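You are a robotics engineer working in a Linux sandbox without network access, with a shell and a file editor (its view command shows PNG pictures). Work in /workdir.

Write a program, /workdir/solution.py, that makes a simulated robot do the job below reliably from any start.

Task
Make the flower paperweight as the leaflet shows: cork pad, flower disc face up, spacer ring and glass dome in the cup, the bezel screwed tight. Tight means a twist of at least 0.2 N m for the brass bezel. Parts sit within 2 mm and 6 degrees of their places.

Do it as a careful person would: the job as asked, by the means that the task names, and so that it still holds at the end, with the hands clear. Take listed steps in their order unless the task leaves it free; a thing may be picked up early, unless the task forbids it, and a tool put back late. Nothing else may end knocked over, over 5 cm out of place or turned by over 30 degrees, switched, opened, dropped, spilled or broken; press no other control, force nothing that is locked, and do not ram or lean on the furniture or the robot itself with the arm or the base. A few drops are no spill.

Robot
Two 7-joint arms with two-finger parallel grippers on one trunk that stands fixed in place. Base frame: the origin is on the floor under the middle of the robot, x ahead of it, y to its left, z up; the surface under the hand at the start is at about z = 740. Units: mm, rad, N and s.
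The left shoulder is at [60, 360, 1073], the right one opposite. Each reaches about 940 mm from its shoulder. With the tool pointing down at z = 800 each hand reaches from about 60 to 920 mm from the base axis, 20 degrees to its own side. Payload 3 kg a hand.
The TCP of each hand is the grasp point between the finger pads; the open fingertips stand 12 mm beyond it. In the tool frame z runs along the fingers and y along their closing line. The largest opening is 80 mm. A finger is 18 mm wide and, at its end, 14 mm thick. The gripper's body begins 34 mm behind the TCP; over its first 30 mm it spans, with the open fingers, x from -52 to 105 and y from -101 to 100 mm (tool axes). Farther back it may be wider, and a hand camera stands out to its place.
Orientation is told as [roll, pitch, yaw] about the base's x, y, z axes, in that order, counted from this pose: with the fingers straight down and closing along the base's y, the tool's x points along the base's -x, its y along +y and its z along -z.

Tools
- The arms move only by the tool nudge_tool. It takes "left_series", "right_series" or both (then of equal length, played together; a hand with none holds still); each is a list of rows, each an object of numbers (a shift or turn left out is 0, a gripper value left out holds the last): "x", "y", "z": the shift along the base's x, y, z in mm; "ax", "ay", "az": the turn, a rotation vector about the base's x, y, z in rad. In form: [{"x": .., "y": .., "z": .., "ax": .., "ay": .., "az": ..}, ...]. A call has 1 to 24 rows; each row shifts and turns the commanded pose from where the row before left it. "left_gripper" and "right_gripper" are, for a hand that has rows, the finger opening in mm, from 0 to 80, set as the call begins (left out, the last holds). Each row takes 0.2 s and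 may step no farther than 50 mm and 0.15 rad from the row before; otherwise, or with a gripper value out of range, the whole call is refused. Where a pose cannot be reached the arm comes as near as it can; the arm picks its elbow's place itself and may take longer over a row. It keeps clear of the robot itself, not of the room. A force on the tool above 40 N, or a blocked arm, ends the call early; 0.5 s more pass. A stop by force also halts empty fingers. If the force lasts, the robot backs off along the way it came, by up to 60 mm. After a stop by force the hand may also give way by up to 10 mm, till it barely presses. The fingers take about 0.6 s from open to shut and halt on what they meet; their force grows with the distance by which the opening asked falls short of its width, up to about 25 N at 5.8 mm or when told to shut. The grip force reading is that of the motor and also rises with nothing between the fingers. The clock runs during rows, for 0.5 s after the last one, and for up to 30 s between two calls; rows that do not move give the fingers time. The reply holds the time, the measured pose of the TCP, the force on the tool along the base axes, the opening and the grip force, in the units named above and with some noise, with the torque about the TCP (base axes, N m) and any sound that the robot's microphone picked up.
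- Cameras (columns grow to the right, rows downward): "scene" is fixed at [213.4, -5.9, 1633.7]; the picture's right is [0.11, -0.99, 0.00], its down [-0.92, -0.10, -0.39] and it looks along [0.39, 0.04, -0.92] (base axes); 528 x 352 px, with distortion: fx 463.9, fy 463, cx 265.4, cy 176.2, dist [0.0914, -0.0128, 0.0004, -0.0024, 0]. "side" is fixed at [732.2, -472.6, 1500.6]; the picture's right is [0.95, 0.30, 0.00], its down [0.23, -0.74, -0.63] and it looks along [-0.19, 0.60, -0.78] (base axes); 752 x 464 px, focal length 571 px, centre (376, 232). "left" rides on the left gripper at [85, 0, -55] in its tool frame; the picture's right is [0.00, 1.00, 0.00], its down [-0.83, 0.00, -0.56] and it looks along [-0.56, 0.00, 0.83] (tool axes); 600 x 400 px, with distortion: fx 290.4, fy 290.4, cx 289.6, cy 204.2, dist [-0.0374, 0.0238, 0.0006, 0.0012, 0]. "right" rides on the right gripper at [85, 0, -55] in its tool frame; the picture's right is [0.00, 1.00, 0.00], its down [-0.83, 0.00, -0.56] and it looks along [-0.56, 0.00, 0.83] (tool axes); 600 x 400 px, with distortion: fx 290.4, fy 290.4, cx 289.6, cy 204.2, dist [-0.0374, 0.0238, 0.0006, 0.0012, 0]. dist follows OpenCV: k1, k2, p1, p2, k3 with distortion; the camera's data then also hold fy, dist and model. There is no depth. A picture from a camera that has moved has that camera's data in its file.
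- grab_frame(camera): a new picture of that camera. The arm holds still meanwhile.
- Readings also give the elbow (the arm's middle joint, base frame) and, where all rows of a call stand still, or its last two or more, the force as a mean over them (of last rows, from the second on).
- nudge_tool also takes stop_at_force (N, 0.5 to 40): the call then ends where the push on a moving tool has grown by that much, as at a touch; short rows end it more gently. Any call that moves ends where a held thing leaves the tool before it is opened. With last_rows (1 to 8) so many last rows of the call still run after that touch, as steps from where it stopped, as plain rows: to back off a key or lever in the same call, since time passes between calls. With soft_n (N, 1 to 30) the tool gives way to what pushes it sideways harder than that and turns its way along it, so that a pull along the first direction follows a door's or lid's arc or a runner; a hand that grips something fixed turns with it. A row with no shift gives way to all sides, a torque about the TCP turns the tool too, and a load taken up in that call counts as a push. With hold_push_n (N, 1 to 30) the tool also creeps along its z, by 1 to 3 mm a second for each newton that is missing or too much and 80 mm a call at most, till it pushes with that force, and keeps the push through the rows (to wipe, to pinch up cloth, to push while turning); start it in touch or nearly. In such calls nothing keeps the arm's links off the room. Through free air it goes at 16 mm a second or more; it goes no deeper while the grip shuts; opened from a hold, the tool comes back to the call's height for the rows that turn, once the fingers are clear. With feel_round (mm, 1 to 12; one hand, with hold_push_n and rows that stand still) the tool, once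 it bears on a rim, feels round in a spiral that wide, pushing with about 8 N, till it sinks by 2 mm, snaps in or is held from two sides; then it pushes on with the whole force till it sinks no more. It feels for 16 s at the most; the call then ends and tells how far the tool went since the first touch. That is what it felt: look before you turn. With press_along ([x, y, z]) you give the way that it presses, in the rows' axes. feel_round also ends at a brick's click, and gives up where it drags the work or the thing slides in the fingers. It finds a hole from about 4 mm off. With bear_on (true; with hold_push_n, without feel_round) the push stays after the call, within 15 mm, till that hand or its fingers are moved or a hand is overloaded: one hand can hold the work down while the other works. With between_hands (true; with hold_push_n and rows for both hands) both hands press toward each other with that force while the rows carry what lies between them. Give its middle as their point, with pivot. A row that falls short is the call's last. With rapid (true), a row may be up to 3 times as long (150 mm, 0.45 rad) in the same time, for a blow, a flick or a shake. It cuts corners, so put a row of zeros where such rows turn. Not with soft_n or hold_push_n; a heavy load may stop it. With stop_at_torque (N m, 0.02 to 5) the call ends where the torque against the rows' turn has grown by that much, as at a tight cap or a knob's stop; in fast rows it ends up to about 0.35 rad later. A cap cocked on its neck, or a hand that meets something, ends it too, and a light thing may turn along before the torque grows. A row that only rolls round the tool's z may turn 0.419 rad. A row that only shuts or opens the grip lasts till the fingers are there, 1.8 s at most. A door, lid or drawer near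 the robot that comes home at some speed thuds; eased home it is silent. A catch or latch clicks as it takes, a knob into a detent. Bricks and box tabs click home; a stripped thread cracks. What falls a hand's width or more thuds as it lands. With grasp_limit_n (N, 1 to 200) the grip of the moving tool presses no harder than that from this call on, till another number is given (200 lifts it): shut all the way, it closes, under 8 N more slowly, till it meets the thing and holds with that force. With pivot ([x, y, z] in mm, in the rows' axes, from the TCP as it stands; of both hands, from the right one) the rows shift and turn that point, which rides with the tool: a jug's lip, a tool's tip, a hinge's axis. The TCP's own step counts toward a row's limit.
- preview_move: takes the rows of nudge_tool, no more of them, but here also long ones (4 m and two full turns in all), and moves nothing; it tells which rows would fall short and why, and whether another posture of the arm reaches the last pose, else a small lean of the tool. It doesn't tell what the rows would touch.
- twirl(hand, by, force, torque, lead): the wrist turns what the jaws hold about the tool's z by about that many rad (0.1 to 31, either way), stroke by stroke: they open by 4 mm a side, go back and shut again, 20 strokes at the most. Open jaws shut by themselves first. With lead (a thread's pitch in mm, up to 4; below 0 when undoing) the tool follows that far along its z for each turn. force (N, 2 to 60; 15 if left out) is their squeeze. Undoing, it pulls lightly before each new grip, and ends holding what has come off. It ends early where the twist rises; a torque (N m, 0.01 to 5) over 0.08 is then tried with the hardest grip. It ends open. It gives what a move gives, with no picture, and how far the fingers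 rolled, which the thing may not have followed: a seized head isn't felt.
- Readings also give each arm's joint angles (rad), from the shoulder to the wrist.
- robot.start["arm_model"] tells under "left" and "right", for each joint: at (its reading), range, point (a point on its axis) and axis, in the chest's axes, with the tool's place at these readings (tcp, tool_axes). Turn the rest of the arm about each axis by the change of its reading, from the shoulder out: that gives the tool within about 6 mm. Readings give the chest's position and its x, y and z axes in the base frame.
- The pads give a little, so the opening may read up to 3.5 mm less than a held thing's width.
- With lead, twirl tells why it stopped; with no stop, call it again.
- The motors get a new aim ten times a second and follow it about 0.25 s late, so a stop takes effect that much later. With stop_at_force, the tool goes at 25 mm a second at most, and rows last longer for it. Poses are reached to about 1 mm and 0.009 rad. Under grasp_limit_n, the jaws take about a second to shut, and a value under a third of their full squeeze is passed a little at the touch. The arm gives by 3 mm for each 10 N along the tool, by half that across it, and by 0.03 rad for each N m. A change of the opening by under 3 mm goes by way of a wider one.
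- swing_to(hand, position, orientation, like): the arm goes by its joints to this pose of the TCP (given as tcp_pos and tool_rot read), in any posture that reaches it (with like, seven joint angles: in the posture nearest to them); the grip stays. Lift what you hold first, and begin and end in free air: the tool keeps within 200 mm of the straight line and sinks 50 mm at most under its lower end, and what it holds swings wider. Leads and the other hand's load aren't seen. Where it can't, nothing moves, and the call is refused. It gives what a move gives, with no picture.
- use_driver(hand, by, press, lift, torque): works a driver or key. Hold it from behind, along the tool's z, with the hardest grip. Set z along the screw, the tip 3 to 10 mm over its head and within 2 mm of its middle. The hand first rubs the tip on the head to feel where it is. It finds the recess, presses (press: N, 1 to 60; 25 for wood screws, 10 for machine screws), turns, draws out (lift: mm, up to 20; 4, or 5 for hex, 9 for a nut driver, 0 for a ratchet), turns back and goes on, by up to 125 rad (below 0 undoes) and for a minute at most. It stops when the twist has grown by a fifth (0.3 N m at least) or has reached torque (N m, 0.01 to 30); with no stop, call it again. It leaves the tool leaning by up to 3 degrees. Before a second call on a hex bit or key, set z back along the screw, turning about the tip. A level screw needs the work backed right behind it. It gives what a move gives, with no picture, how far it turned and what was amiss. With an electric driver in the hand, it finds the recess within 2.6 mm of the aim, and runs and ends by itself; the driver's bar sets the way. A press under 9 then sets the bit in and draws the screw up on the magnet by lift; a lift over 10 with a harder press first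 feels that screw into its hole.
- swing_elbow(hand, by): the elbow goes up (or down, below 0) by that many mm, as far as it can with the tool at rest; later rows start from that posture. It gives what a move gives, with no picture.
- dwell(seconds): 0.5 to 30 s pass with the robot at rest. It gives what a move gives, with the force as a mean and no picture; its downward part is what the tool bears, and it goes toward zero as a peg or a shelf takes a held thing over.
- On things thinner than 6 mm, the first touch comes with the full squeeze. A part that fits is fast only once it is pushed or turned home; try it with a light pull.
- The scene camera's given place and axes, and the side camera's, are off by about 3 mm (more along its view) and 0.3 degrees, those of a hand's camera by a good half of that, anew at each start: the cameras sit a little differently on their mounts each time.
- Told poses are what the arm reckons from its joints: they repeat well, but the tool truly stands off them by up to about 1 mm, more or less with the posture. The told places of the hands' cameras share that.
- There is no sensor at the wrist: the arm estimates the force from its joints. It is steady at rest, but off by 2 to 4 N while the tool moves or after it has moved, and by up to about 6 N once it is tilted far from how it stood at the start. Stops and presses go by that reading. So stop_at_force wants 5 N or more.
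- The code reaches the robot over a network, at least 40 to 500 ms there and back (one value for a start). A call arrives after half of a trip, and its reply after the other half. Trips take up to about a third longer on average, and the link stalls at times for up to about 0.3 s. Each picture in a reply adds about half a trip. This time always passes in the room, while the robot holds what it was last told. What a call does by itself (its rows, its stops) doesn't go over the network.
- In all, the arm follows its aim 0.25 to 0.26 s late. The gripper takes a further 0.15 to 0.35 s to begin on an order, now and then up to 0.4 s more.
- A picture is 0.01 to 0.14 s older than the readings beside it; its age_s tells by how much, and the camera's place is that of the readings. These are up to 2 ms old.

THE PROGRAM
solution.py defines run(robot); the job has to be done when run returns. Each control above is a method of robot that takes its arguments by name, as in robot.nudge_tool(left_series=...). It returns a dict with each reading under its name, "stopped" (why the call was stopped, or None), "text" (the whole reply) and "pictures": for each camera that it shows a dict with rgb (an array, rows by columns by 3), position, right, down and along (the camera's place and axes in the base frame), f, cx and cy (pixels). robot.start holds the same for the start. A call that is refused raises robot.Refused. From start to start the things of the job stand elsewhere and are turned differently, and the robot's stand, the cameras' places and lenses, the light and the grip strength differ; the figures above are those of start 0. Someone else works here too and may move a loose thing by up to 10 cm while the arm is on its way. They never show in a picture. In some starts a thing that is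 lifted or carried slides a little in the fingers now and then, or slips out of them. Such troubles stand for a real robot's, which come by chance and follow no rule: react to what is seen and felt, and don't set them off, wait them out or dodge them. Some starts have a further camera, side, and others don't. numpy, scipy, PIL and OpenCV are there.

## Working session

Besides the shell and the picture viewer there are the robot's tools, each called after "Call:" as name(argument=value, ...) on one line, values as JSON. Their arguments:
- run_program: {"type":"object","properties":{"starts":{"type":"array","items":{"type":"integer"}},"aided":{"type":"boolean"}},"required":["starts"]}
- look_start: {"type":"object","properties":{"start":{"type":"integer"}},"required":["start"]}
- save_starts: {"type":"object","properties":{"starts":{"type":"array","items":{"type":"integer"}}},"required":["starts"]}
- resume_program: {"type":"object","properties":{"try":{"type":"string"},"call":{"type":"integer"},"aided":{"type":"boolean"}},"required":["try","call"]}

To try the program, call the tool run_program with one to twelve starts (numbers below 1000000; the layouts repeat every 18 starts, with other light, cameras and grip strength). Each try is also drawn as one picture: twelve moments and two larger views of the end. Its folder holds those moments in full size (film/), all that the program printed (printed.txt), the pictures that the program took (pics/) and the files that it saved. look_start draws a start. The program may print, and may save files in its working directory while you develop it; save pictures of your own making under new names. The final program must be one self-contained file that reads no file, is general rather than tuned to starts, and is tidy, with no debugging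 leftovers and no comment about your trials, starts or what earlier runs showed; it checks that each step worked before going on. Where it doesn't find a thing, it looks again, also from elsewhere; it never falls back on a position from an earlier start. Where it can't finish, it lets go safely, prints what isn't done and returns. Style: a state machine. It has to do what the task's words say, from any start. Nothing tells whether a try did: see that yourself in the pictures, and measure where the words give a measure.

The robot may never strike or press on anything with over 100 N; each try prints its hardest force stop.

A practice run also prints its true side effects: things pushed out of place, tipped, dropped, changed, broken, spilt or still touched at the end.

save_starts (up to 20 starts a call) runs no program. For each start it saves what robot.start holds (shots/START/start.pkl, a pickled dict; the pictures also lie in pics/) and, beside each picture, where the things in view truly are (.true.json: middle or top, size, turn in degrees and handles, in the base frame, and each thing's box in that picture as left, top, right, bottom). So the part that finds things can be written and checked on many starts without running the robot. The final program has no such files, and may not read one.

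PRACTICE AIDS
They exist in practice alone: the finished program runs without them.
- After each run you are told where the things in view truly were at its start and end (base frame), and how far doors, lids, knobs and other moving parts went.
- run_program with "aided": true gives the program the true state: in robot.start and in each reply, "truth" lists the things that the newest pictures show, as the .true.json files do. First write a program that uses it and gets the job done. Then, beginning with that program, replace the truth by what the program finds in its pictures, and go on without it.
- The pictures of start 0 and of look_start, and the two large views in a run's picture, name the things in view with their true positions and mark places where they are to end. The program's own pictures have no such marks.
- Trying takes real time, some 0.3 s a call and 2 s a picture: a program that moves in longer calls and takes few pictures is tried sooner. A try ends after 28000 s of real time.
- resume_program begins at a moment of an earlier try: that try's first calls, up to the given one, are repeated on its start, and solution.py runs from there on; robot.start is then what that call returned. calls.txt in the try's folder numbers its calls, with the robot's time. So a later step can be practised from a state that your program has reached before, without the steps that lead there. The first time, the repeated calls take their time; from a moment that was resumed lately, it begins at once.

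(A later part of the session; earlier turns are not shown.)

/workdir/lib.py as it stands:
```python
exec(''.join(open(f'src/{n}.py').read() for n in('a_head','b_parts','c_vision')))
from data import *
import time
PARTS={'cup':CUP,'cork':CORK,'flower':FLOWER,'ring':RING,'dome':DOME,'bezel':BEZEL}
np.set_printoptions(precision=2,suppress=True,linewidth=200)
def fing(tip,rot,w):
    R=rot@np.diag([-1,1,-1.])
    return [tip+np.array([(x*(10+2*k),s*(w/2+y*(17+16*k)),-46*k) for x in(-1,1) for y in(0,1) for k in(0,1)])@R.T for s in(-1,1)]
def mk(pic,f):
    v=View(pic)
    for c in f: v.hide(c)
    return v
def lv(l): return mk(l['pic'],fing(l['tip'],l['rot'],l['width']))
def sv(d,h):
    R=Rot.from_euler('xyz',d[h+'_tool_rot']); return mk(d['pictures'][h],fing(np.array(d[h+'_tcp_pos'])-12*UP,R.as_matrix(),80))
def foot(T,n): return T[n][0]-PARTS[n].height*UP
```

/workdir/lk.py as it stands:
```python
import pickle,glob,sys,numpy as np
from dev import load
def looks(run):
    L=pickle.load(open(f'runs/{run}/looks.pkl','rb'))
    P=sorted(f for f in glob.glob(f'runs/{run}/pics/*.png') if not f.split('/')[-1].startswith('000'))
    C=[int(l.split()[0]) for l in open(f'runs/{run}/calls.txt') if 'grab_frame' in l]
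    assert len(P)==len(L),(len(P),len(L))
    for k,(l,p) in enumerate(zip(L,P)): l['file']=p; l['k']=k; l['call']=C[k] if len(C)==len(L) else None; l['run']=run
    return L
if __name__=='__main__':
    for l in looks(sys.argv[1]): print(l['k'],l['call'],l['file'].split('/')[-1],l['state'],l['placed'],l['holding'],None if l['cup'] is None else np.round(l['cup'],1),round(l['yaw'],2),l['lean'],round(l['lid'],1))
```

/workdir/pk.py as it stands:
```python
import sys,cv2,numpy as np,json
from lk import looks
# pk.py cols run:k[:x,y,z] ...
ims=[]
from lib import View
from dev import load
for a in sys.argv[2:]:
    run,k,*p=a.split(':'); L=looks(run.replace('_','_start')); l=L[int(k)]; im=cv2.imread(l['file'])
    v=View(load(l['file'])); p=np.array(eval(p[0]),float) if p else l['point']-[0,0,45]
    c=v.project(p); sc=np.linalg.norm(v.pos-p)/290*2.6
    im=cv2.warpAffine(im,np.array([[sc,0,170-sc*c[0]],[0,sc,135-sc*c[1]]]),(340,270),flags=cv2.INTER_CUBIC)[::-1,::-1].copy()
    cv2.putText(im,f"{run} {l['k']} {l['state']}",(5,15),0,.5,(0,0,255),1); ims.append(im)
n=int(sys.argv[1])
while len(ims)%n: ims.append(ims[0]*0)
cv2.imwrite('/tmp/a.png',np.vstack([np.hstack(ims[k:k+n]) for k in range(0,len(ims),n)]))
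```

View /tmp/a.png

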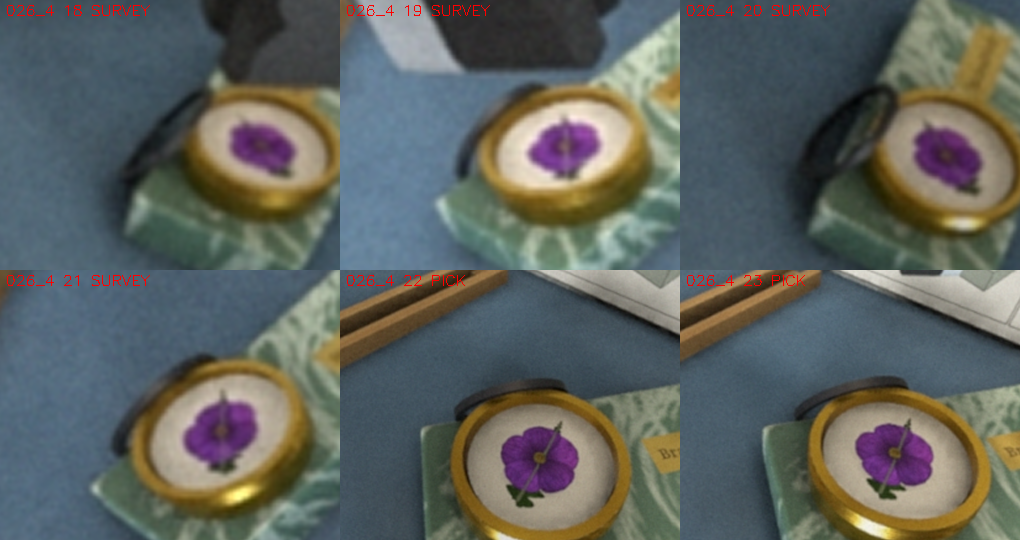

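Call:
run_program(starts=[54,55,56,57,58,59,60,61,62,63,64,65])

```text
start 54: the program ran to its end; ended at 611 s after 357 calls; force stops 0; side effects: none; picture: runs/027_start54/film.png
truly, at the start (base frame, mm): marble base middle [630.0, -59.0, 757.0], turned -133.0 degrees; cork pad middle [607.0, 180.0, 754.0], turned -107.0 degrees; flower disc middle [535.0, 202.0, 753.0], turned -107.0 degrees; spacer ring middle [679.0, 157.0, 753.0], turned -107.0 degrees; glass dome middle [672.0, -184.0, 755.0], turned -8.0 degrees; brass bezel middle [529.0, -207.0, 746.0], turned -144.0 degrees; disc rest middle [607.0, 180.0, 746.0], turned -107.0 degrees; letter n block middle [560.0, -385.0, 752.0], turned -92.0 degrees; letter t block middle [630.0, -320.0, 752.0], turned -93.0 degrees; leaflet middle [844.0, 10.0, 873.0], turned -90.0 degrees; letter h block middle [635.0, -385.0, 752.0], turned -86.0 degrees; fern block middle [706.0, -355.0, 752.0], turned -88.0 degrees
truly, at the end (base frame, mm): marble base middle [631.0, -60.0, 757.0], turned -134.0 degrees; cork pad middle [647.0, -43.0, 765.0], turned -101.0 degrees; flower disc middle [648.0, -43.0, 769.0], turned -133.0 degrees; spacer ring middle [647.0, -42.0, 772.0], turned -108.0 degrees; glass dome middle [647.0, -43.0, 788.0], turned -8.0 degrees; brass bezel middle [647.0, -42.0, 775.0], turned -153.0 degrees; letter n block middle [560.0, -385.0, 752.0], turned -92.0 degrees; letter h block middle [635.0, -385.0, 752.0], turned -86.0 degrees; type chase middle [650.0, -530.0, 747.0], turned -90.0 degrees; letter t block middle [630.0, -320.0, 752.0], turned -93.0 degrees; fern block middle [706.0, -355.0, 752.0], turned -88.0 degrees; disc rest middle [607.0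, 180.0, 746.0], turned -107.0 degrees; daisy block middle [706.0, -695.0, 752.0], turned -88.0 degrees; leaflet middle [847.0, -530.0, 873.0], turned -90.0 degrees
Stopped in PLACE: stopped in row 3 (right hand): the held thing left the tool; the commanded pose is now the measured one
Stopped in PLACE: stopped in row 5 (right hand): the held thing left the tool; the commanded pose is now the measured one
Stopped in PLACE: stopped in row 4 (right hand): the held thing left the tool; the commanded pose is now the measured one
Stopped in PLACE: stopped in row 4 (right hand): the held thing left the tool; the commanded pose is now the measured one
Stopped in PLACE: stopped in row 4 (right hand): the held thing left the tool; the commanded pose is now the measured one
Stopped in PLACE: stopped in row 4 (right hand): the held thing left the tool; the commanded pose is now the measured one
The paperweight is assembled; its bezel is down on its seat and withstands a twist of 0.28 N m.
! time 611.2

start 55: the program ran to its end; ended at 472 s after 283 calls; force stops 0; side effects: none; picture: runs/027_start55/film.png
truly, at the start (base frame, mm): marble base middle [686.0, -65.0, 757.0], turned 175.0 degrees; cork pad middle [660.0, 58.0, 754.0], turned -111.0 degrees; flower disc middle [590.0, 85.0, 753.0], turned -111.0 degrees; spacer ring middle [730.0, 32.0, 753.0], turned -111.0 degrees; glass dome middle [564.0, -88.0, 755.0], turned 74.0 degrees; brass bezel middle [605.0, -230.0, 746.0], turned 56.0 degrees; disc rest middle [660.0, 58.0, 746.0], turned -111.0 degrees; letter t block middle [680.0, -370.0, 752.0], turned -93.0 degrees; letter n block middle [610.0, -435.0, 752.0], turned -92.0 degrees; letter h block middle [685.0, -435.0, 752.0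], turned -86.0 degrees; fern block middle [756.0, -405.0, 752.0], turned -88.0 degrees; leaflet middle [894.0, -40.0, 873.0], turned -90.0 degrees; type chase middle [700.0, -580.0, 747.0], turned -90.0 degrees
truly, at the end (base frame, mm): marble base middle [722.0, -106.0, 757.0], turned 177.0 degrees; cork pad middle [746.0, -107.0, 765.0], turned -112.0 degrees; flower disc middle [747.0, -107.0, 769.0], turned 180.0 degrees; spacer ring middle [746.0, -107.0, 772.0], turned -111.0 degrees; glass dome middle [746.0, -107.0, 788.0], turned 66.0 degrees; brass bezel middle [746.0, -107.0, 775.0], turned 56.0 degrees; letter n block middle [610.0, -435.0, 752.0], turned -92.0 degrees; letter h block middle [685.0, -435.0, 752.0], turned -86.0 degrees; letter t block middle [680.0, -370.0, 752.0], turned -93.0 degrees; type chase middle [700.0, -580.0, 747.0], turned -90.0 degrees; fern block middle [756.0, -405.0, 752.0], turned -88.0 degrees
The paperweight is assembled; its bezel is down on its seat and withstands a twist of 0.28 N m.
! time 471.6

start 56: the program ran to its end; ended at 981 s after 274 calls; force stops 0; side effects: none; picture: runs/027_start56/film.png
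truly, at the start (base frame, mm): marble base middle [592.0, 38.0, 757.0], turned 11.0 degrees; cork pad middle [600.0, 159.0, 754.0], turned -85.0 degrees; flower disc middle [525.0, 152.0, 753.0], turned -85.0 degrees; spacer ring middle [675.0, 166.0, 753.0], turned -85.0 degrees; glass dome middle [684.0, -122.0, 755.0], turned -74.0 degrees; brass bezel middle [582.0, -97.0, 746.0], turned 55.0 degrees; disc rest middle [600.0, 159.0, 746.0], turned -85.0 degrees; letter t block middle [630.0, -370.0, 752.0], turned -93.0 degrees; letter n block middle [560.0, -435.0, 752.0], turned -92.0 degrees; letter h block middle [635.0, -435.0, 752.0], turned -86.0 degrees; fern block middle [706.0, -405.0, 752.0], turned -88.0 degrees; leaflet middle [844.0, -40.0, 873.0], turned -90.0 degrees
truly, at the end (base frame, mm): marble base middle [592.0, 38.0, 757.0], turned 11.0 degrees; cork pad middle [569.0, 34.0, 765.0], turned -85.0 degrees; flower disc middle [569.0, 33.0, 769.0], turned 12.0 degrees; spacer ring middle [569.0, 33.0, 772.0], turned -85.0 degrees; glass dome middle [624.0, -100.0, 762.0], turned -82.0 degrees; brass bezel middle [582.0, -97.0, 746.0], turned 55.0 degrees; letter n block middle [560.0, -435.0, 752.0], turned -92.0 degrees; letter h block middle [635.0, -435.0, 752.0], turned -86.0 degrees; letter t block middle [630.0, -370.0, 752.0], turned -93.0 degrees; type chase middle [650.0, -580.0, 747.0], turned -90.0 degrees; fern block middle [706.0, -405.0, 752.0], turned -88.0 degrees; disc rest middle [600.0, 159.0, 746.0], turned -85.0 degrees; leaflet middle [847.0, -580.0, 873.0], turned -90.0 degrees
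Stopped in PLACE: stopped in row 7 (right hand): the held thing left the tool; the commanded pose is now the measured one
Not finished, as the step CHECK keeps failing: the glass dome is not in place, the brass bezel is not in place, the bezel is not tight.
! time 981.3

start 57: the program ran to its end; ended at 484 s after 251 calls; force stops 0; side effects: none; picture: runs/027_start57/film.png
truly, at the start (base frame, mm): marble base middle [673.0, 39.0, 757.0], turned -141.0 degrees; cork pad middle [710.0, 194.0, 754.0], turned -92.0 degrees; flower disc middle [635.0, 197.0, 753.0], turned -92.0 degrees; spacer ring middle [785.0, 192.0, 753.0], turned -92.0 degrees; glass dome middle [665.0, -194.0, 755.0], turned -140.0 degrees; brass bezel middle [643.0, -101.0, 746.0], turned 55.0 degrees; disc rest middle [710.0, 194.0, 746.0], turned -92.0 degrees; letter n block middle [660.0, -335.0, 752.0], turned -92.0 degrees; letter t block middle [730.0, -270.0, 752.0], turned -93.0 degrees; letter h block middle [735.0, -335.0, 752.0], turned -86.0 degrees; fern block middle [806.0, -305.0, 752.0], turned -88.0 degrees
truly, at the end (base frame, mm): marble base middle [674.0, 40.0, 757.0], turned -141.0 degrees; cork pad middle [692.0, 55.0, 765.0], turned -92.0 degrees; flower disc middle [692.0, 55.0, 769.0], turned -140.0 degrees; spacer ring middle [693.0, 55.0, 772.0], turned -82.0 degrees; glass dome middle [692.0, 55.0, 788.0], turned -141.0 degrees; brass bezel middle [692.0, 55.0, 775.0], turned 55.0 degrees; letter n block middle [660.0, -335.0, 752.0], turned -92.0 degrees; type chase middle [750.0, -480.0, 747.0], turned -90.0 degrees; letter h block middle [735.0, -335.0, 752.0], turned -86.0 degrees; letter t block middle [730.0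, -270.0, 752.0], turned -93.0 degrees; disc rest middle [710.0, 194.0, 746.0], turned -92.0 degrees
The paperweight is assembled; its bezel is down on its seat and withstands a twist of 0.28 N m.
! time 483.6

start 58: the program ran to its end; ended at 563 s after 267 calls; force stops 0; side effects: none; picture: runs/027_start58/film.png
truly, at the start (base frame, mm): marble base middle [788.0, -12.0, 757.0], turned -33.0 degrees; cork pad middle [757.0, 136.0, 754.0], turned -89.0 degrees; flower disc middle [682.0, 134.0, 753.0], turned -89.0 degrees; spacer ring middle [832.0, 137.0, 753.0], turned -89.0 degrees; glass dome middle [801.0, -251.0, 755.0], turned 62.0 degrees; brass bezel middle [687.0, -216.0, 746.0], turned 35.0 degrees; letter n block middle [710.0, -385.0, 752.0], turned -92.0 degrees; disc rest middle [757.0, 136.0, 746.0], turned -89.0 degrees; letter t block middle [780.0, -320.0, 752.0], turned -93.0 degrees; letter h block middle [785.0, -385.0, 752.0], turned -86.0 degrees; fern block middle [856.0, -355.0, 752.0], turned -88.0 degrees; type chase middle [800.0, -530.0, 747.0], turned -90.0 degrees
truly, at the end (base frame, mm): marble base middle [726.0, 42.0, 757.0], turned -31.0 degrees; cork pad middle [706.0, 55.0, 765.0], turned -90.0 degrees; flower disc middle [706.0, 55.0, 769.0], turned -30.0 degrees; spacer ring middle [706.0, 55.0, 772.0], turned -100.0 degrees; glass dome middle [706.0, 55.0, 788.0], turned 62.0 degrees; brass bezel middle [706.0, 55.0, 775.0], turned 34.0 degrees; letter n block middle [710.0, -385.0, 752.0], turned -92.0 degrees; letter h block middle [785.0, -385.0, 752.0], turned -86.0 degrees; letter t block middle [780.0, -320.0, 752.0], turned -93.0 degrees; type chase middle [800.0,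 -530.0, 747.0], turned -90.0 degrees
The paperweight is assembled; its bezel is down on its seat and withstands a twist of 0.28 N m.
! time 562.4

start 59: the program ran to its end; ended at 458 s after 265 calls; force stops 0; side effects: none; picture: runs/027_start59/film.png
truly, at the start (base frame, mm): marble base middle [602.0, 0.0, 757.0], turned 174.0 degrees; cork pad middle [624.0, 156.0, 754.0], turned -120.0 degrees; flower disc middle [559.0, 193.0, 753.0], turned -120.0 degrees; spacer ring middle [690.0, 118.0, 753.0], turned -120.0 degrees; glass dome middle [699.0, -99.0, 755.0], turned 175.0 degrees; brass bezel middle [599.0, -238.0, 746.0], turned 139.0 degrees; disc rest middle [624.0, 156.0, 746.0], turned -120.0 degrees; letter n block middle [560.0, -385.0, 752.0], turned -92.0 degrees; letter t block middle [630.0, -320.0, 752.0], turned -93.0 degrees; letter h block middle [635.0, -385.0, 752.0], turned -86.0 degrees; leaflet middle [844.0, 10.0, 873.0], turned -90.0 degrees; fern block middle [706.0, -355.0, 752.0], turned -88.0 degrees
truly, at the end (base frame, mm): marble base middle [604.0, -1.0, 757.0], turned 173.0 degrees; cork pad middle [628.0, -4.0, 765.0], turned -121.0 degrees; flower disc middle [628.0, -4.0, 769.0], turned 173.0 degrees; spacer ring middle [628.0, -4.0, 772.0], turned -118.0 degrees; glass dome middle [628.0, -3.0, 788.0], turned 175.0 degrees; brass bezel middle [628.0, -4.0, 775.0], turned 138.0 degrees; letter n block middle [560.0, -385.0, 752.0], turned -92.0 degrees; letter h block middle [635.0, -385.0, 752.0], turned -86.0 degrees; type chase middle [650.0, -530.0, 747.0], turned -90.0 degrees; letter t block middle [630.0, -320.0, 752.0], turned -93.0 degrees; fern block middle [706.0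, -355.0, 752.0], turned -88.0 degrees; disc rest middle [624.0, 156.0, 746.0], turned -120.0 degrees; daisy block middle [706.0, -695.0, 752.0], turned -88.0 degrees; leaflet middle [847.0, -530.0, 873.0], turned -90.0 degrees
The paperweight is assembled; its bezel is down on its seat and withstands a twist of 0.28 N m.
! time 458.0

start 60: the program ran to its end; ended at 428 s after 252 calls; force stops 0; side effects: none; picture: runs/027_start60/film.png
truly, at the start (base frame, mm): marble base middle [640.0, -26.0, 757.0], turned 53.0 degrees; cork pad middle [603.0, 225.0, 754.0], turned -103.0 degrees; flower disc middle [530.0, 243.0, 753.0], turned -103.0 degrees; spacer ring middle [675.0, 208.0, 753.0], turned -103.0 degrees; glass dome middle [527.0, 113.0, 755.0], turned -100.0 degrees; brass bezel middle [514.0, -54.0, 746.0], turned 132.0 degrees; letter t block middle [630.0, -270.0, 752.0], turned -93.0 degrees; fern block middle [706.0, -305.0, 752.0], turned -88.0 degrees; letter h block middle [635.0, -335.0, 752.0], turned -86.0 degrees; letter n block middle [560.0, -335.0, 752.0], turned -92.0 degrees; disc rest middle [603.0, 225.0, 746.0], turned -103.0 degrees; leaflet middle [850.0, 43.0, 873.0], turned -90.0 degrees; type chase middle [650.0, -480.0, 747.0], turned -90.0 degrees; leaflet middle [847.0, -480.0, 873.0], turned -90.0 degrees
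truly, at the end (base frame, mm): marble base middle [641.0, -27.0, 757.0], turned 53.0 degrees; cork pad middle [626.0, -46.0, 765.0], turned -104.0 degrees; flower disc middle [627.0, -46.0, 769.0], turned 54.0 degrees; spacer ring middle [627.0, -45.0, 772.0], turned -104.0 degrees; glass dome middle [625.0, -46.0, 788.0], turned -101.0 degrees; brass bezel middle [626.0, -46.0, 775.0], turned 132.0 degrees; letter n block middle [560.0, -335.0, 752.0], turned -92.0 degrees; type chase middle [650.0, -480.0, 747.0], turned -90.0 degrees; letter h block middle [635.0, -335.0, 752.0], turned -86.0 degrees; letter t block middle [630.0, -270.0, 752.0], turned -93.0 degrees; disc rest middle [603.0, 225.0, 746.0], turned -103.0 degrees; fern block middle [706.0, -305.0, 752.0], turned -88.0 degrees; daisy block middle [706.0, -645.0, 752.0], turned -88.0 degrees; leaflet middle [847.0, -480.0, 873.0], turned -90.0 degrees
The paperweight is assembled; its bezel is down on its seat and withstands a twist of 0.28 N m.
! time 428.0

start 61: the program ran to its end; ended at 514 s after 274 calls; force stops 0; side effects: none; picture: runs/027_start61/film.png
truly, at the start (base frame, mm): marble base middle [607.0, 10.0, 757.0], turned 32.0 degrees; cork pad middle [642.0, 161.0, 754.0], turned -89.0 degrees; flower disc middle [567.0, 160.0, 753.0], turned -89.0 degrees; spacer ring middle [717.0, 162.0, 753.0], turned -89.0 degrees; glass dome middle [723.0, -98.0, 755.0], turned 12.0 degrees; brass bezel middle [694.0, -225.0, 746.0], turned 153.0 degrees; letter t block middle [680.0, -320.0, 752.0], turned -93.0 degrees; letter n block middle [610.0, -385.0, 752.0], turned -92.0 degrees; letter h block middle [685.0, -385.0, 752.0], turned -86.0 degrees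; fern block middle [756.0, -355.0, 752.0], turned -88.0 degrees; disc rest middle [642.0, 161.0, 746.0], turned -89.0 degrees; type chase middle [700.0, -530.0, 747.0], turned -90.0 degrees; leaflet middle [897.0, -530.0, 873.0], turned -90.0 degrees
truly, at the end (base frame, mm): marble base middle [609.0, 9.0, 757.0], turned 32.0 degrees; cork pad middle [588.0, -3.0, 765.0], turned -89.0 degrees; flower disc middle [589.0, -4.0, 769.0], turned 33.0 degrees; spacer ring middle [589.0, -3.0, 772.0], turned -90.0 degrees; glass dome middle [588.0, -3.0, 788.0], turned 11.0 degrees; brass bezel middle [588.0, -4.0, 775.0], turned 153.0 degrees; letter n block middle [610.0, -385.0, 752.0], turned -92.0 degrees; letter h block middle [685.0, -385.0, 752.0], turned -86.0 degrees; letter t block middle [680.0, -320.0, 752.0], turned -93.0 degrees; type chase middle [700.0, -530.0, 747.0], turned -90.0 degrees; fern block middle [756.0, -355.0, 752.0], turned -88.0 degrees; disc rest middle [642.0, 161.0, 746.0], turned -89.0 degrees
The paperweight is assembled; its bezel is down on its seat and withstands a twist of 0.28 N m.
! time 514.1

start 62: the program ran to its end; ended at 432 s after 250 calls; force stops 0; side effects: none; picture: runs/027_start62/film.png
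truly, at the start (base frame, mm): marble base middle [696.0, 112.0, 757.0], turned -129.0 degrees; cork pad middle [716.0, 252.0, 754.0], turned -76.0 degrees; flower disc middle [643.0, 234.0, 753.0], turned -76.0 degrees; spacer ring middle [788.0, 271.0, 753.0], turned -76.0 degrees; glass dome middle [763.0, -44.0, 755.0], turned 77.0 degrees; brass bezel middle [642.0, -18.0, 746.0], turned -141.0 degrees; disc rest middle [716.0, 252.0, 746.0], turned -76.0 degrees; letter n block middle [660.0, -285.0, 752.0], turned -92.0 degrees; letter t block middle [730.0, -220.0, 752.0], turned -93.0 degrees; letter h block middle [735.0, -285.0, 752.0], turned -86.0 degrees; fern block middle [806.0, -255.0, 752.0], turned -88.0 degrees; type chase middle [750.0, -430.0, 747.0], turned -90.0 degrees; leaflet middle [947.0, 102.0, 873.0], turned -90.0 degrees
truly, at the end (base frame, mm): marble base middle [698.0, 112.0, 757.0], turned -131.0 degrees; cork pad middle [713.0, 130.0, 765.0], turned -78.0 degrees; flower disc middle [714.0, 130.0, 769.0], turned -130.0 degrees; spacer ring middle [713.0, 130.0, 772.0], turned -78.0 degrees; glass dome middle [714.0, 131.0, 788.0], turned 71.0 degrees; brass bezel middle [713.0, 131.0, 775.0], turned -142.0 degrees; letter n block middle [660.0, -285.0, 752.0], turned -92.0 degrees; type chase middle [750.0, -430.0, 747.0], turned -90.0 degrees; letter h block middle [735.0, -285.0, 752.0], turned -86.0 degrees; disc rest middle [716.0, 252.0, 746.0], turned -76.0 degrees; letter t block middle [730.0, -220.0, 752.0], turned -93.0 degrees
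The paperweight is assembled; its bezel is down on its seat and withstands a twist of 0.28 N m.
! time 431.9

start 63: the program ran to its end; ended at 532 s after 282 calls; force stops 0; side effects: none; picture: runs/027_start63/film.png
truly, at the start (base frame, mm): marble base middle [633.0, 8.0, 757.0], turned -133.0 degrees; cork pad middle [647.0, 174.0, 754.0], turned -88.0 degrees; flower disc middle [572.0, 171.0, 753.0], turned -88.0 degrees; spacer ring middle [722.0, 176.0, 753.0], turned -88.0 degrees; glass dome middle [748.0, -139.0, 755.0], turned -77.0 degrees; brass bezel middle [579.0, -184.0, 746.0], turned -72.0 degrees; letter n block middle [610.0, -385.0, 752.0], turned -92.0 degrees; disc rest middle [647.0, 174.0, 746.0], turned -88.0 degrees; letter t block middle [680.0, -320.0, 752.0], turned -93.0 degrees; letter h block middle [685.0, -385.0, 752.0], turned -86.0 degrees; fern block middle [756.0, -355.0, 752.0], turned -88.0 degrees
truly, at the end (base frame, mm): marble base middle [565.0, -20.0, 757.0], turned -133.0 degrees; cork pad middle [582.0, -2.0, 765.0], turned -83.0 degrees; flower disc middle [581.0, -2.0, 769.0], turned -132.0 degrees; spacer ring middle [581.0, -2.0, 772.0], turned -89.0 degrees; glass dome middle [582.0, -2.0, 788.0], turned -78.0 degrees; brass bezel middle [581.0, -2.0, 775.0], turned -73.0 degrees; letter n block middle [610.0, -385.0, 752.0], turned -92.0 degrees; letter h block middle [685.0, -385.0, 752.0], turned -86.0 degrees; letter t block middle [680.0, -320.0, 752.0], turned -93.0 degrees; type chase middle [700.0, -530.0, 747.0], turned -90.0 degrees; fern block middle [756.0, -355.0, 752.0], turned -88.0 degrees; disc rest middle [647.0, 174.0, 746.0], turned -88.0 degrees
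The paperweight is assembled; its bezel is down on its seat and withstands a twist of 0.28 N m.
! time 531.5

start 64: the program ran to its end; ended at 549 s after 295 calls; force stops 0; side effects: none; picture: runs/027_start64/film.png
truly, at the start (base frame, mm): marble base middle [773.0, -24.0, 757.0], turned -93.0 degrees; cork pad middle [705.0, 193.0, 754.0], turned -74.0 degrees; flower disc middle [633.0, 172.0, 753.0], turned -74.0 degrees; spacer ring middle [777.0, 214.0, 753.0], turned -74.0 degrees; glass dome middle [629.0, 48.0, 755.0], turned -71.0 degrees; brass bezel middle [745.0, -141.0, 746.0], turned 66.0 degrees; disc rest middle [705.0, 193.0, 746.0], turned -74.0 degrees; letter n block middle [660.0, -385.0, 752.0], turned -92.0 degrees; letter t block middle [730.0, -320.0, 752.0], turned -93.0 degrees; letter h block middle [735.0, -385.0, 752.0], turned -86.0 degrees
truly, at the end (base frame, mm): marble base middle [772.0, -24.0, 757.0], turned -94.0 degrees; cork pad middle [775.0, -1.0, 765.0], turned -107.0 degrees; flower disc middle [774.0, -1.0, 769.0], turned -93.0 degrees; spacer ring middle [774.0, 0.0, 772.0], turned -101.0 degrees; glass dome middle [774.0, -1.0, 788.0], turned -73.0 degrees; brass bezel middle [774.0, 0.0, 775.0], turned 62.0 degrees; letter n block middle [660.0, -385.0, 752.0], turned -92.0 degrees; letter h block middle [735.0, -385.0, 752.0], turned -86.0 degrees; letter t block middle [730.0, -320.0, 752.0], turned -93.0 degrees; type chase middle [750.0, -530.0, 747.0], turned -90.0 degrees; disc rest middle [705.0, 192.0, 746.0], turned -74.0 degrees; fern block middle [806.0, -355.0, 752.0], turned -88.0 degrees
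The paperweight is assembled; its bezel is down on its seat and withstands a twist of 0.28 N m.
! time 548.6

start 65: the program ran to its end; ended at 600 s after 277 calls; force stops 0; side effects: none; picture: runs/027_start65/film.png
truly, at the start (base frame, mm): marble base middle [718.0, -118.0, 757.0], turned -144.0 degrees; cork pad middle [712.0, 200.0, 754.0], turned -76.0 degrees; flower disc middle [639.0, 182.0, 753.0], turned -76.0 degrees; spacer ring middle [785.0, 218.0, 753.0], turned -76.0 degrees; glass dome middle [729.0, 13.0, 755.0], turned -114.0 degrees; brass bezel middle [629.0, 77.0, 746.0], turned 137.0 degrees; letter n block middle [660.0, -335.0, 752.0], turned -92.0 degrees; letter h block middle [735.0, -335.0, 752.0], turned -86.0 degrees; letter t block middle [730.0, -270.0, 752.0], turned -93.0 degrees; disc rest middle [712.0, 200.0, 746.0], turned -76.0 degrees; fern block middle [806.0, -305.0, 752.0], turned -88.0 degrees; type chase middle [750.0, -480.0, 747.0], turned -90.0 degrees
truly, at the end (base frame, mm): marble base middle [719.0, -118.0, 757.0], turned -145.0 degrees; cork pad middle [738.0, -104.0, 765.0], turned -122.0 degrees; flower disc middle [738.0, -105.0, 769.0], turned -145.0 degrees; spacer ring middle [739.0, -104.0, 772.0], turned -112.0 degrees; glass dome middle [729.0, 13.0, 755.0], turned -114.0 degrees; brass bezel middle [629.0, 77.0, 746.0], turned 137.0 degrees; letter n block middle [660.0, -335.0, 752.0], turned -92.0 degrees; type chase middle [750.0, -480.0, 747.0], turned -90.0 degrees; letter h block middle [735.0, -335.0, 752.0], turned -86.0 degrees; letter t block middle [730.0, -270.0, 752.0], turned -93.0 degrees; disc rest middle [712.0, 200.0, 746.0], turned -76.0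 degrees
Not finished, as the step CHECK keeps failing: the spacer ring is not in place, the glass dome is not in place, the brass bezel is not in place, the bezel is not tight.
! time 600.3
```

```bash
cd /workdir && grep -n "fell at" -B14 -A60 runs/027_start56/log.txt | cut -c1-150 | head -130
```

```text
110-   glass dome [ 633. -166.  740.] 0.506
111-   brass bezel [581. -98. 740.] 0.939
112-CHOOSE glass dome right
113-PICK glass dome right
114-   look 24 right
115-   see glass dome 0.81 [ 634.  -166.4  741.2] 0.0
116-   see glass dome 0.35 [ 624.  -167.7  740.1] 0.0
117-   stance 0.31 0.0 0.0 530
118-   felt [ 633.77 -165.24  740.8 ] [ 1.9 -2.8 -1.9]
119-   settle 1 [0.41 0.27 0.  ] [ 0.005 -0.006  0.007]
120-   grip 37.4
121-PLACE glass dome right
122-Stopped in PLACE: stopped in row 7 (right hand): the held thing left the tool; the commanded pose is now the measured one
123-RECOVER glass dome right
124:   fell at [570.  24. 788.] 0.0
125-CHECK glass dome right
126-   look 25 right
127-   above seat -inf
128-SURVEY glass dome right
129-   look 26 right
130-   look 27 left
131-   look 28 left
132-   look 29 right
133-   cup [568.  32. 775.] 0.247 leaflet 750.0
134-   glass dome [569.  32. 740.] 0.082
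135-   brass bezel [581. -99. 740.] 0.569
136-   look 30 left
137-   look 31 right
138-   cup [568.  32. 775.] 0.247 leaflet 750.0
139-   glass dome [569.  32. 740.] 0.082
140-   brass bezel [581. -98. 740.] 0.56
141-   look 32 left
142-   look 33 right
143-   cup [568.  32. 775.] 0.181 leaflet 750.0
144-   glass dome [564.  32. 752.] 0.087
145-   brass bezel [581. -98. 740.] 0.571
146-CHECK glass dome right
147-   look 34 right
148-   above seat -inf
149-SURVEY glass dome right
150-   look 35 right
151-   look 36 left
152-   look 37 left
153-   look 38 right
154-   cup [568.  32. 775.] 0.242 leaflet 750.0
155-   glass dome [569.  32. 740.] 0.078
156-   brass bezel [581. -99. 740.] 0.574
157-   look 39 left
158-   look 40 right
159-   cup [568.  32. 775.] 0.242 leaflet 750.0
160-   glass dome [569.  32. 740.] 0.078
161-   brass bezel [581. -98. 740.] 0.567
162-   look 41 left
163-   look 42 right
164-   cup [568.  32. 775.] 0.171 leaflet 750.0
165-   glass dome [564.  32. 752.] 0.086
166-   brass bezel [581. -98. 740.] 0.574
167-CHECK glass dome right
168-   look 43 right
169-   above seat -inf
170-SURVEY glass dome right
171-   again [-2.3 -3.1  0.2] [ 0.002  0.003 -0.   ]
172-   look 44 right
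173-   look 45 left
174-   look 46 left
175-   look 47 right
176-   cup [568.  32. 775.] 0.247 leaflet 750.0
177-   glass dome [569.  32. 740.] 0.081
178-   brass bezel [581. -99. 740.] 0.578
179-   look 48 left
180-   look 49 right
181-   cup [568.  32. 775.] 0.247 leaflet 750.0
182-   glass dome [569.  32. 740.] 0.081
183-   brass bezel [581. -98. 740.] 0.575
184-   look 50 left
```

```bash
cd /workdir && grep -n "PLACE spacer" -B10 -A60 runs/027_start65/log.txt | cut -c1-150 | head -100
```

```text
100-   see cup 0.97 [ 738.  -103.8  775.7] 0.0
101-   leaf off 0.6
102-CHOOSE spacer ring right
103-PICK spacer ring right
104-   look 20 left
105-   see spacer ring 0.89 [785.8 217.2 752. ] 0.0
106-   stance 0.22 0.26 7.4 621
107-   felt [786.16 217.76 740.5 ] [ 1.   2.3 -2. ]
108-   settle 1 [-0.12 -0.29  0.01] [-0.003 -0.005 -0.004]
109-   grip 42.6
110:PLACE spacer ring left
111-   look 21 left
112-   see spacer ring 0.66 [ 740.9 -105.7  817. ] 0.0
113-   see cup 0.99 [ 738.4 -104.9  775.5] 0.0
114-   offset [-2.72  2.39 -0.26] base -144.0 leaf 171.0
115-   settle 4 [-0.39 -0.88  0.28] [-0.001  0.003 -0.004]
116-   felt [ 735.96 -103.07  775.38] [ 0.6  0.2 -2.7]
117-   above expected -0.12
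118-CHECK spacer ring left
119-   look 22 left
120-   see cup 0.61 [ 738.9 -105.3  775.3] 0.0
121-   see spacer ring 0.52 [ 740.3 -106.3  770.7] 0.0
122-   above seat -inf
123-   see spacer ring 0.77 [ 739.4 -106.3  773.6] 7.0
124-SWEEP_IN spacer ring left
125-   settle 1 [ 0.19  0.23 -0.2 ] [-0.004 -0.005 -0.005]
126-   settle 2 [-0.14 -0.1   0.19] [-0.001  0.002  0.001]
127-CHECK spacer ring left
128-   look 23 left
129-   see cup 0.97 [ 738.8 -105.3  775.3] 0.0
130-   see spacer ring 0.52 [ 739.2 -104.8  770.5] 0.0
131-   above seat -inf
132-   see spacer ring 0.74 [ 738.4 -103.8  772.1] 0.0
133-SWEEP_IN spacer ring left
134-   settle 2 [0.99 0.2  0.27] [ 0.002 -0.001 -0.004]
135-   settle 3 [-0.24  0.25 -0.21] [-0.007  0.003 -0.002]
136-CHECK spacer ring left
137-   look 24 left
138-   see cup 0.96 [ 739.1 -105.5  775. ] 0.0
139-   see spacer ring 0.49 [ 739.4 -105.   770.2] 0.0
140-   above seat -inf
141-   see spacer ring 0.75 [ 739.1 -103.7  771.7] 0.0
142-SWEEP_IN spacer ring left
143-   settle 1 [-0.23  0.47  0.13] [-0.005 -0.005 -0.003]
144-   settle 2 [0.38 0.21 0.12] [-0.004 -0.001  0.   ]
145-CHECK spacer ring left
146-   look 25 left
147-   see cup 0.98 [ 738.8 -105.4  775.2] 0.0
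148-   see spacer ring 0.51 [ 739.1 -104.9  770.4] 0.0
149-   above seat -inf
150-   see spacer ring 0.75 [ 738.9 -103.6  771.9] 0.0
151-SWEEP_IN spacer ring left
152-   settle 4 [ 0.97 -0.28  0.01] [-0.002 -0.002 -0.005]
153-   settle 1 [-0.14  0.76  0.2 ] [ 0. -0.  0.]
154-CHECK spacer ring left
155-   look 26 left
156-   see cup 0.95 [ 739.1 -105.4  775.2] 0.0
157-   see spacer ring 0.48 [ 739.4 -104.8  770.4] 0.0
158-   above seat -inf
159-   see spacer ring 0.77 [ 739.2 -103.5  771.9] 0.0
160-SWEEP_IN spacer ring left
161-   settle 2 [-0.2  -0.25  0.21] [-0.005 -0.005 -0.003]
162-   settle 1 [-0.17  0.02 -0.1 ] [-0.002  0.002 -0.   ]
163-CHECK spacer ring left
164-   look 27 left
165-   see cup 0.95 [ 739.5 -105.7  775.1] 0.0
166-   see spacer ring 0.5 [ 739.9 -105.3  770.3] 0.0
167-   above seat -inf
168-   see spacer ring 0.78 [ 739.7 -104.   771.8] 0.0
169-SWEEP_IN spacer ring left
170-   settle 1 [0.35 0.48 0.07] [-0.006 -0.004 -0.007]
```

```bash
cd /workdir && grep -n "fell at\|^PICK\|grip \|stance\|Stopped\|^SET\|^TURN" runs/027_start54/log.txt | cut -c1-120 | head -100
```

```text
29:PICK cork pad right
32:   stance -0.31 0.0 1.2 689
35:   grip 42.8
37:Stopped in PLACE: stopped in row 3 (right hand): the held thing left the tool; the commanded pose is now the measured
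39:   fell at [617. 138. 785.] 10.5
53:PICK cork pad right
56:   stance -0.35 0.0 1.3 692
59:   grip 42.8
65:Stopped in PLACE: stopped in row 5 (right hand): the held thing left the tool; the commanded pose is now the measured
67:   fell at [649. -43. 782.] 17.1
74:PICK flower disc right
78:   stance -0.31 0.0 0.7 656
81:   grip 43.1
100:PICK spacer ring right
103:   stance -0.31 0.0 0.0 573
106:   grip 43.1
121:PICK glass dome left
125:   stance 0.26 0.0 0.0 563
128:   grip 37.2
142:PICK brass bezel right
146:   stance 0.31 0.0 0.0 423
149:   grip 58.3
151:Stopped in PLACE: stopped in row 4 (right hand): the held thing left the tool; the commanded pose is now the measure
153:   fell at [ 531. -207.  817.] 0.0
162:PICK brass bezel right
166:   stance 0.31 0.0 0.0 422
169:   grip 58.3
171:Stopped in PLACE: stopped in row 4 (right hand): the held thing left the tool; the commanded pose is now the measure
173:   fell at [ 530. -207.  817.] 0.0
182:PICK brass bezel right
186:   stance 0.31 0.0 0.0 422
189:   grip 58.0
191:Stopped in PLACE: stopped in row 4 (right hand): the held thing left the tool; the commanded pose is now the measure
193:   fell at [ 530. -207.  816.] 0.0
202:PICK brass bezel right
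206:   stance 0.31 0.0 0.0 421
209:   grip 58.0
211:Stopped in PLACE: stopped in row 4 (right hand): the held thing left the tool; the commanded pose is now the measure
213:   fell at [ 532. -216.  817.] 0.0
222:PICK brass bezel right
226:   stance 0.31 0.0 0.0 421
229:   grip 57.4
```

```bash
cd /workdir && sed -n 140,245p runs/027_start54/log.txt | cut -c1-140; python pk.py 3 027_65:22:'(739,-105,772)' 027_65:23:'(739,-105,772)' 027_65:24:'(739,-105,772)' 027_56:26:'(624,-100,762)' 027_56:27:'(624,-100,762)' 027_56:29:'(624,-100,762)'
```

```text
   above seat 0.46
CHOOSE brass bezel right
PICK brass bezel right
   look 26 right
   see brass bezel 1.0 [ 530.4 -206.9  739.7] 0.0
   see brass bezel 0.65 [ 530.7 -206.8  748.4] 0.0
   stance 0.31 0.0 0.0 423
   felt [ 532.59 -205.85  740.6 ] [-0.6 -0.1  1.2]
   settle 2 [0.15 0.06 0.1 ] [-0.004  0.001  0.004]
   grip 58.3
PLACE brass bezel right
Stopped in PLACE: stopped in row 4 (right hand): the held thing left the tool; the commanded pose is now the measured one
RECOVER brass bezel right
   fell at [ 531. -207.  817.] 0.0
SURVEY brass bezel right
   look 27 right
   look 28 left
   look 29 left
   look 30 right
   cup [648. -43. 775.] 0.113 leaflet 752.0
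   brass bezel [ 530. -207.  740.] 0.194
CHOOSE brass bezel right
PICK brass bezel right
   look 31 right
   see brass bezel 1.0 [ 530.  -206.8  739.6] 0.0
   see brass bezel 0.7 [ 530.3 -206.7  748.2] 0.0
   stance 0.31 0.0 0.0 422
   felt [ 530.22 -206.59  740.6 ] [-0.9 -0.4  0.5]
   settle 0 [-0.12 -0.11  0.3 ] [ 0.002 -0.002  0.002]
   grip 58.3
PLACE brass bezel right
Stopped in PLACE: stopped in row 4 (right hand): the held thing left the tool; the commanded pose is now the measured one
RECOVER brass bezel right
   fell at [ 530. -207.  817.] 0.0
SURVEY brass bezel right
   look 32 right
   look 33 left
   look 34 left
   look 35 right
   cup [648. -43. 775.] 0.111 leaflet 752.0
   brass bezel [ 530. -207.  740.] 0.177
CHOOSE brass bezel right
PICK brass bezel right
   look 36 right
   see brass bezel 0.99 [ 530.1 -207.4  739.7] 0.0
   see brass bezel 0.66 [ 530.4 -207.3  748.3] 0.0
   stance 0.31 0.0 0.0 422
   felt [ 529.92 -207.29  740.6 ] [-1.  -0.6  2.5]
   settle 0 [-0.37  0.3  -0.3 ] [ 0.001 -0.002 -0.   ]
   grip 58.0
PLACE brass bezel right
Stopped in PLACE: stopped in row 4 (right hand): the held thing left the tool; the commanded pose is now the measured one
RECOVER brass bezel right
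   fell at [ 530. -207.  816.] 0.0
SURVEY brass bezel right
   look 37 right
   look 38 left
   look 39 left
   look 40 right
   cup [648. -43. 775.] 0.112 leaflet 752.0
   brass bezel [ 530. -216.  740.] 0.189
CHOOSE brass bezel right
PICK brass bezel right
   look 41 right
   see brass bezel 1.0 [ 531.1 -215.5  739.8] 0.0
   see brass bezel 0.67 [ 531.2 -215.4  748.6] 0.0
   stance 0.31 0.0 0.0 421
   felt [ 530.93 -215.59  740.6 ] [-0.7  0.4  0.9]
   settle 1 [ 0.76 -0.19  0.1 ] [ 0.001 -0.003 -0.001]
   grip 58.0
PLACE brass bezel right
Stopped in PLACE: stopped in row 4 (right hand): the held thing left the tool; the commanded pose is now the measured one
RECOVER brass bezel right
   fell at [ 532. -216.  817.] 0.0
SURVEY brass bezel right
   look 42 right
   look 43 left
   look 44 left
   look 45 right
   cup [648. -43. 775.] 0.112 leaflet 752.0
   brass bezel [ 530. -213.  740.] 0.176
CHOOSE brass bezel right
PICK brass bezel right
   look 46 right
   see brass bezel 1.0 [ 530.3 -212.1  739.8] 0.0
   see brass bezel 0.74 [ 530.5 -212.   748.4] 0.0
   stance 0.31 0.0 0.0 421
   felt [ 529.53 -212.19  740.5 ] [-0.7 -0.7  1.9]
   settle 1 [-0.33 -0.78 -0.2 ] [ 0.001 -0.003  0.002]
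   grip 57.4
PLACE brass bezel right
   look 47 right
   see brass bezel 0.99 [646.3 -42.8 814.6] 0.0
   see cup 1.0 [648.3 -41.9 775. ] 0.0
   offset [0.78 0.16 2.16] base -133.5 leaf -133.8
   settle 0 [-0.17 -0.01 -0.48] [-0.003  0.001  0.002]
   felt [648.39 -41.55 774.8 ] [-1.4 -0.1  2. ]
   above expected 0.22
CHECK brass bezel right
   look 48 right
   see brass bezel 0.85 [647.9 -41.5 772.4] 0.0
   above seat 0.56
SCREW None right
   look 49 left
   see cup 0.91 [647.2 -42.7 775.7] 0.0
   felt [645.05 -40.89 784.8 ] [0.9 0.2 0.7]
```

View /tmp/a.png

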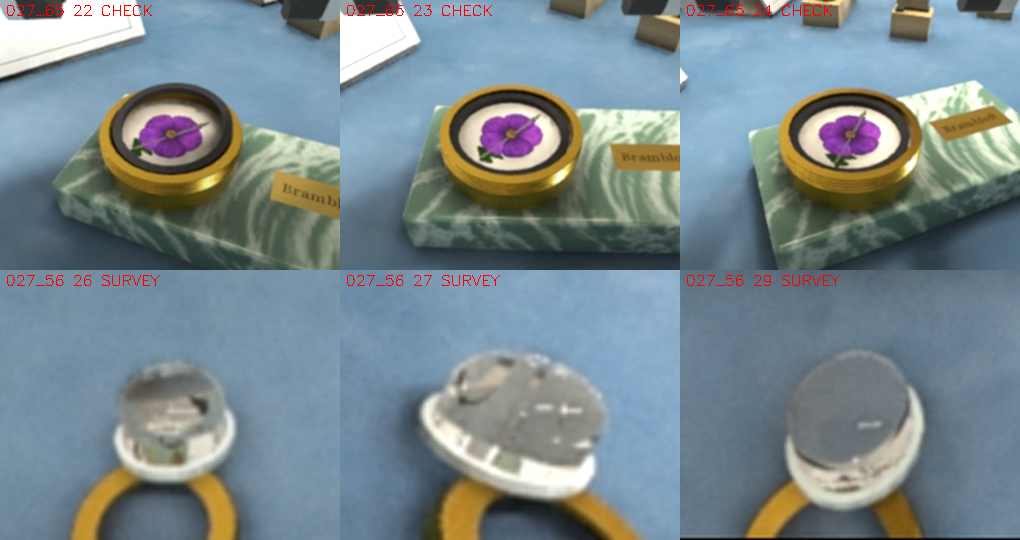

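```bash
cd /workdir && for d in runs/0{15,16,17,18,19,20,21,22,23,24,26,27}_start*; do [ -f $d/log.txt ] && grep -B1 -A3 "held thing left" $d/log.txt | grep -v "^--" | tr '\n' '|' | sed "s/the held thing left the tool; the commanded pose is now the measured one//g; s/Stopped in //g; s/|RECOVER[^|]*//g; s/stopped in //g" | sed "s#^#$d: #" | cut -c1-420 | grep . ; done; cat runs/027_start54/calls.txt | sed -n 1,5p; cat draw.py | head -30
```

```text
runs/019_start23: PLACE flower disc left|PLACE: row 8 (left hand): |SURVEY flower disc left|   look 12 left|
runs/019_start25: PLACE flower disc left|PLACE: row 10 (left hand): |SURVEY flower disc left|   look 18 left|
runs/022_start36: PLACE flower disc right|PLACE: row 6 (right hand): |SURVEY flower disc right|   look 12 right|
runs/022_start37: PLACE cork pad left|PLACE: row 2 (left hand): |SURVEY cork pad left|   again [0.8 3.8 0.2] [-0.    -0.007 -0.004]|
runs/022_start52: PLACE cork pad left|PLACE: row 6 (left hand): |CHECK cork pad left|   look 9 left|
runs/024_start25: PLACE flower disc right|PLACE: row 10 (right hand): |SURVEY flower disc right|   look 20 right|PLACE spacer ring left|PLACE: row 6 (left hand): |SURVEY spacer ring left|   look 34 left|
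runs/026_start13: PLACE glass dome left|PLACE: row 1 (left hand): |   fell at [586. -69. 789.] 0.0|CHECK glass dome left|
runs/026_start15: PLACE glass dome right|PLACE: row 1 (right hand): |   fell at [693. -30. 788.] 0.0|SURVEY glass dome right|
runs/026_start4: PLACE spacer ring left|PLACE: row 6 (left hand): |   fell at [768.   1. 784.] 16.8|CHECK spacer ring left|
runs/027_start54: PLACE cork pad right|PLACE: row 3 (right hand): |   fell at [617. 138. 785.] 10.5|SURVEY cork pad right|   offset [ 0.06 -0.82  2.66] base -133.8 leaf 62.9|PLACE: row 5 (right hand): |   fell at [649. -43. 782.] 17.1|CHECK cork pad right|PLACE brass bezel right|PLACE: row 4 (right hand): |   fell at [ 531. -207.  817.] 0.0|SURVEY brass bezel right|PLACE brass bezel right|PLACE: row 4 (right hand): |
runs/027_start56: PLACE glass dome right|PLACE: row 7 (right hand): |   fell at [570.  24. 788.] 0.0|CHECK glass dome right|
1 1.0 s nudge_tool
2 1.1 s grab_frame
3 2.9 s nudge_tool
4 3.0 s grab_frame
5 4.7 s nudge_tool
from lib import *
from dev import load
def overlay(view, fits, centre, half=60, zoom=5):
    c=view.project(centre); x0,y0=int(c[0]-half*1.4),int(c[1]-half)
    M=np.array([[zoom,0,-(x0-0.5)*zoom-0.5],[0,zoom,-(y0-0.5)*zoom-0.5]])
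    im=cv2.warpAffine(np.clip(view.rgb,0,255).astype(np.uint8),M,(int(2.8*half*zoom),2*half*zoom),flags=cv2.INTER_CUBIC)
    for place,edges,normal in fits:
        o,t=outline(view,place,edges,normal); uv,ac,off,s=nearest_edges(view,place+o,t,1.5)
        for p,f,k in zip(uv,off,s):
            q=M@np.r_[p,1]; cv2.circle(im,(int(q[0]),int(q[1])),2,(0,255,0) if k>0 and abs(f)<.7 else (255,0,0),-1)
    return im[::-1,::-1].copy()
def show(ims,cols,f='/tmp/a.png'):
    while len(ims)%cols: ims.append(ims[0]*0)
    cv2.imwrite(f,np.vstack([np.hstack(ims[k:k+cols]) for k in range(0,len(ims),cols)])[:,:,::-1])
```

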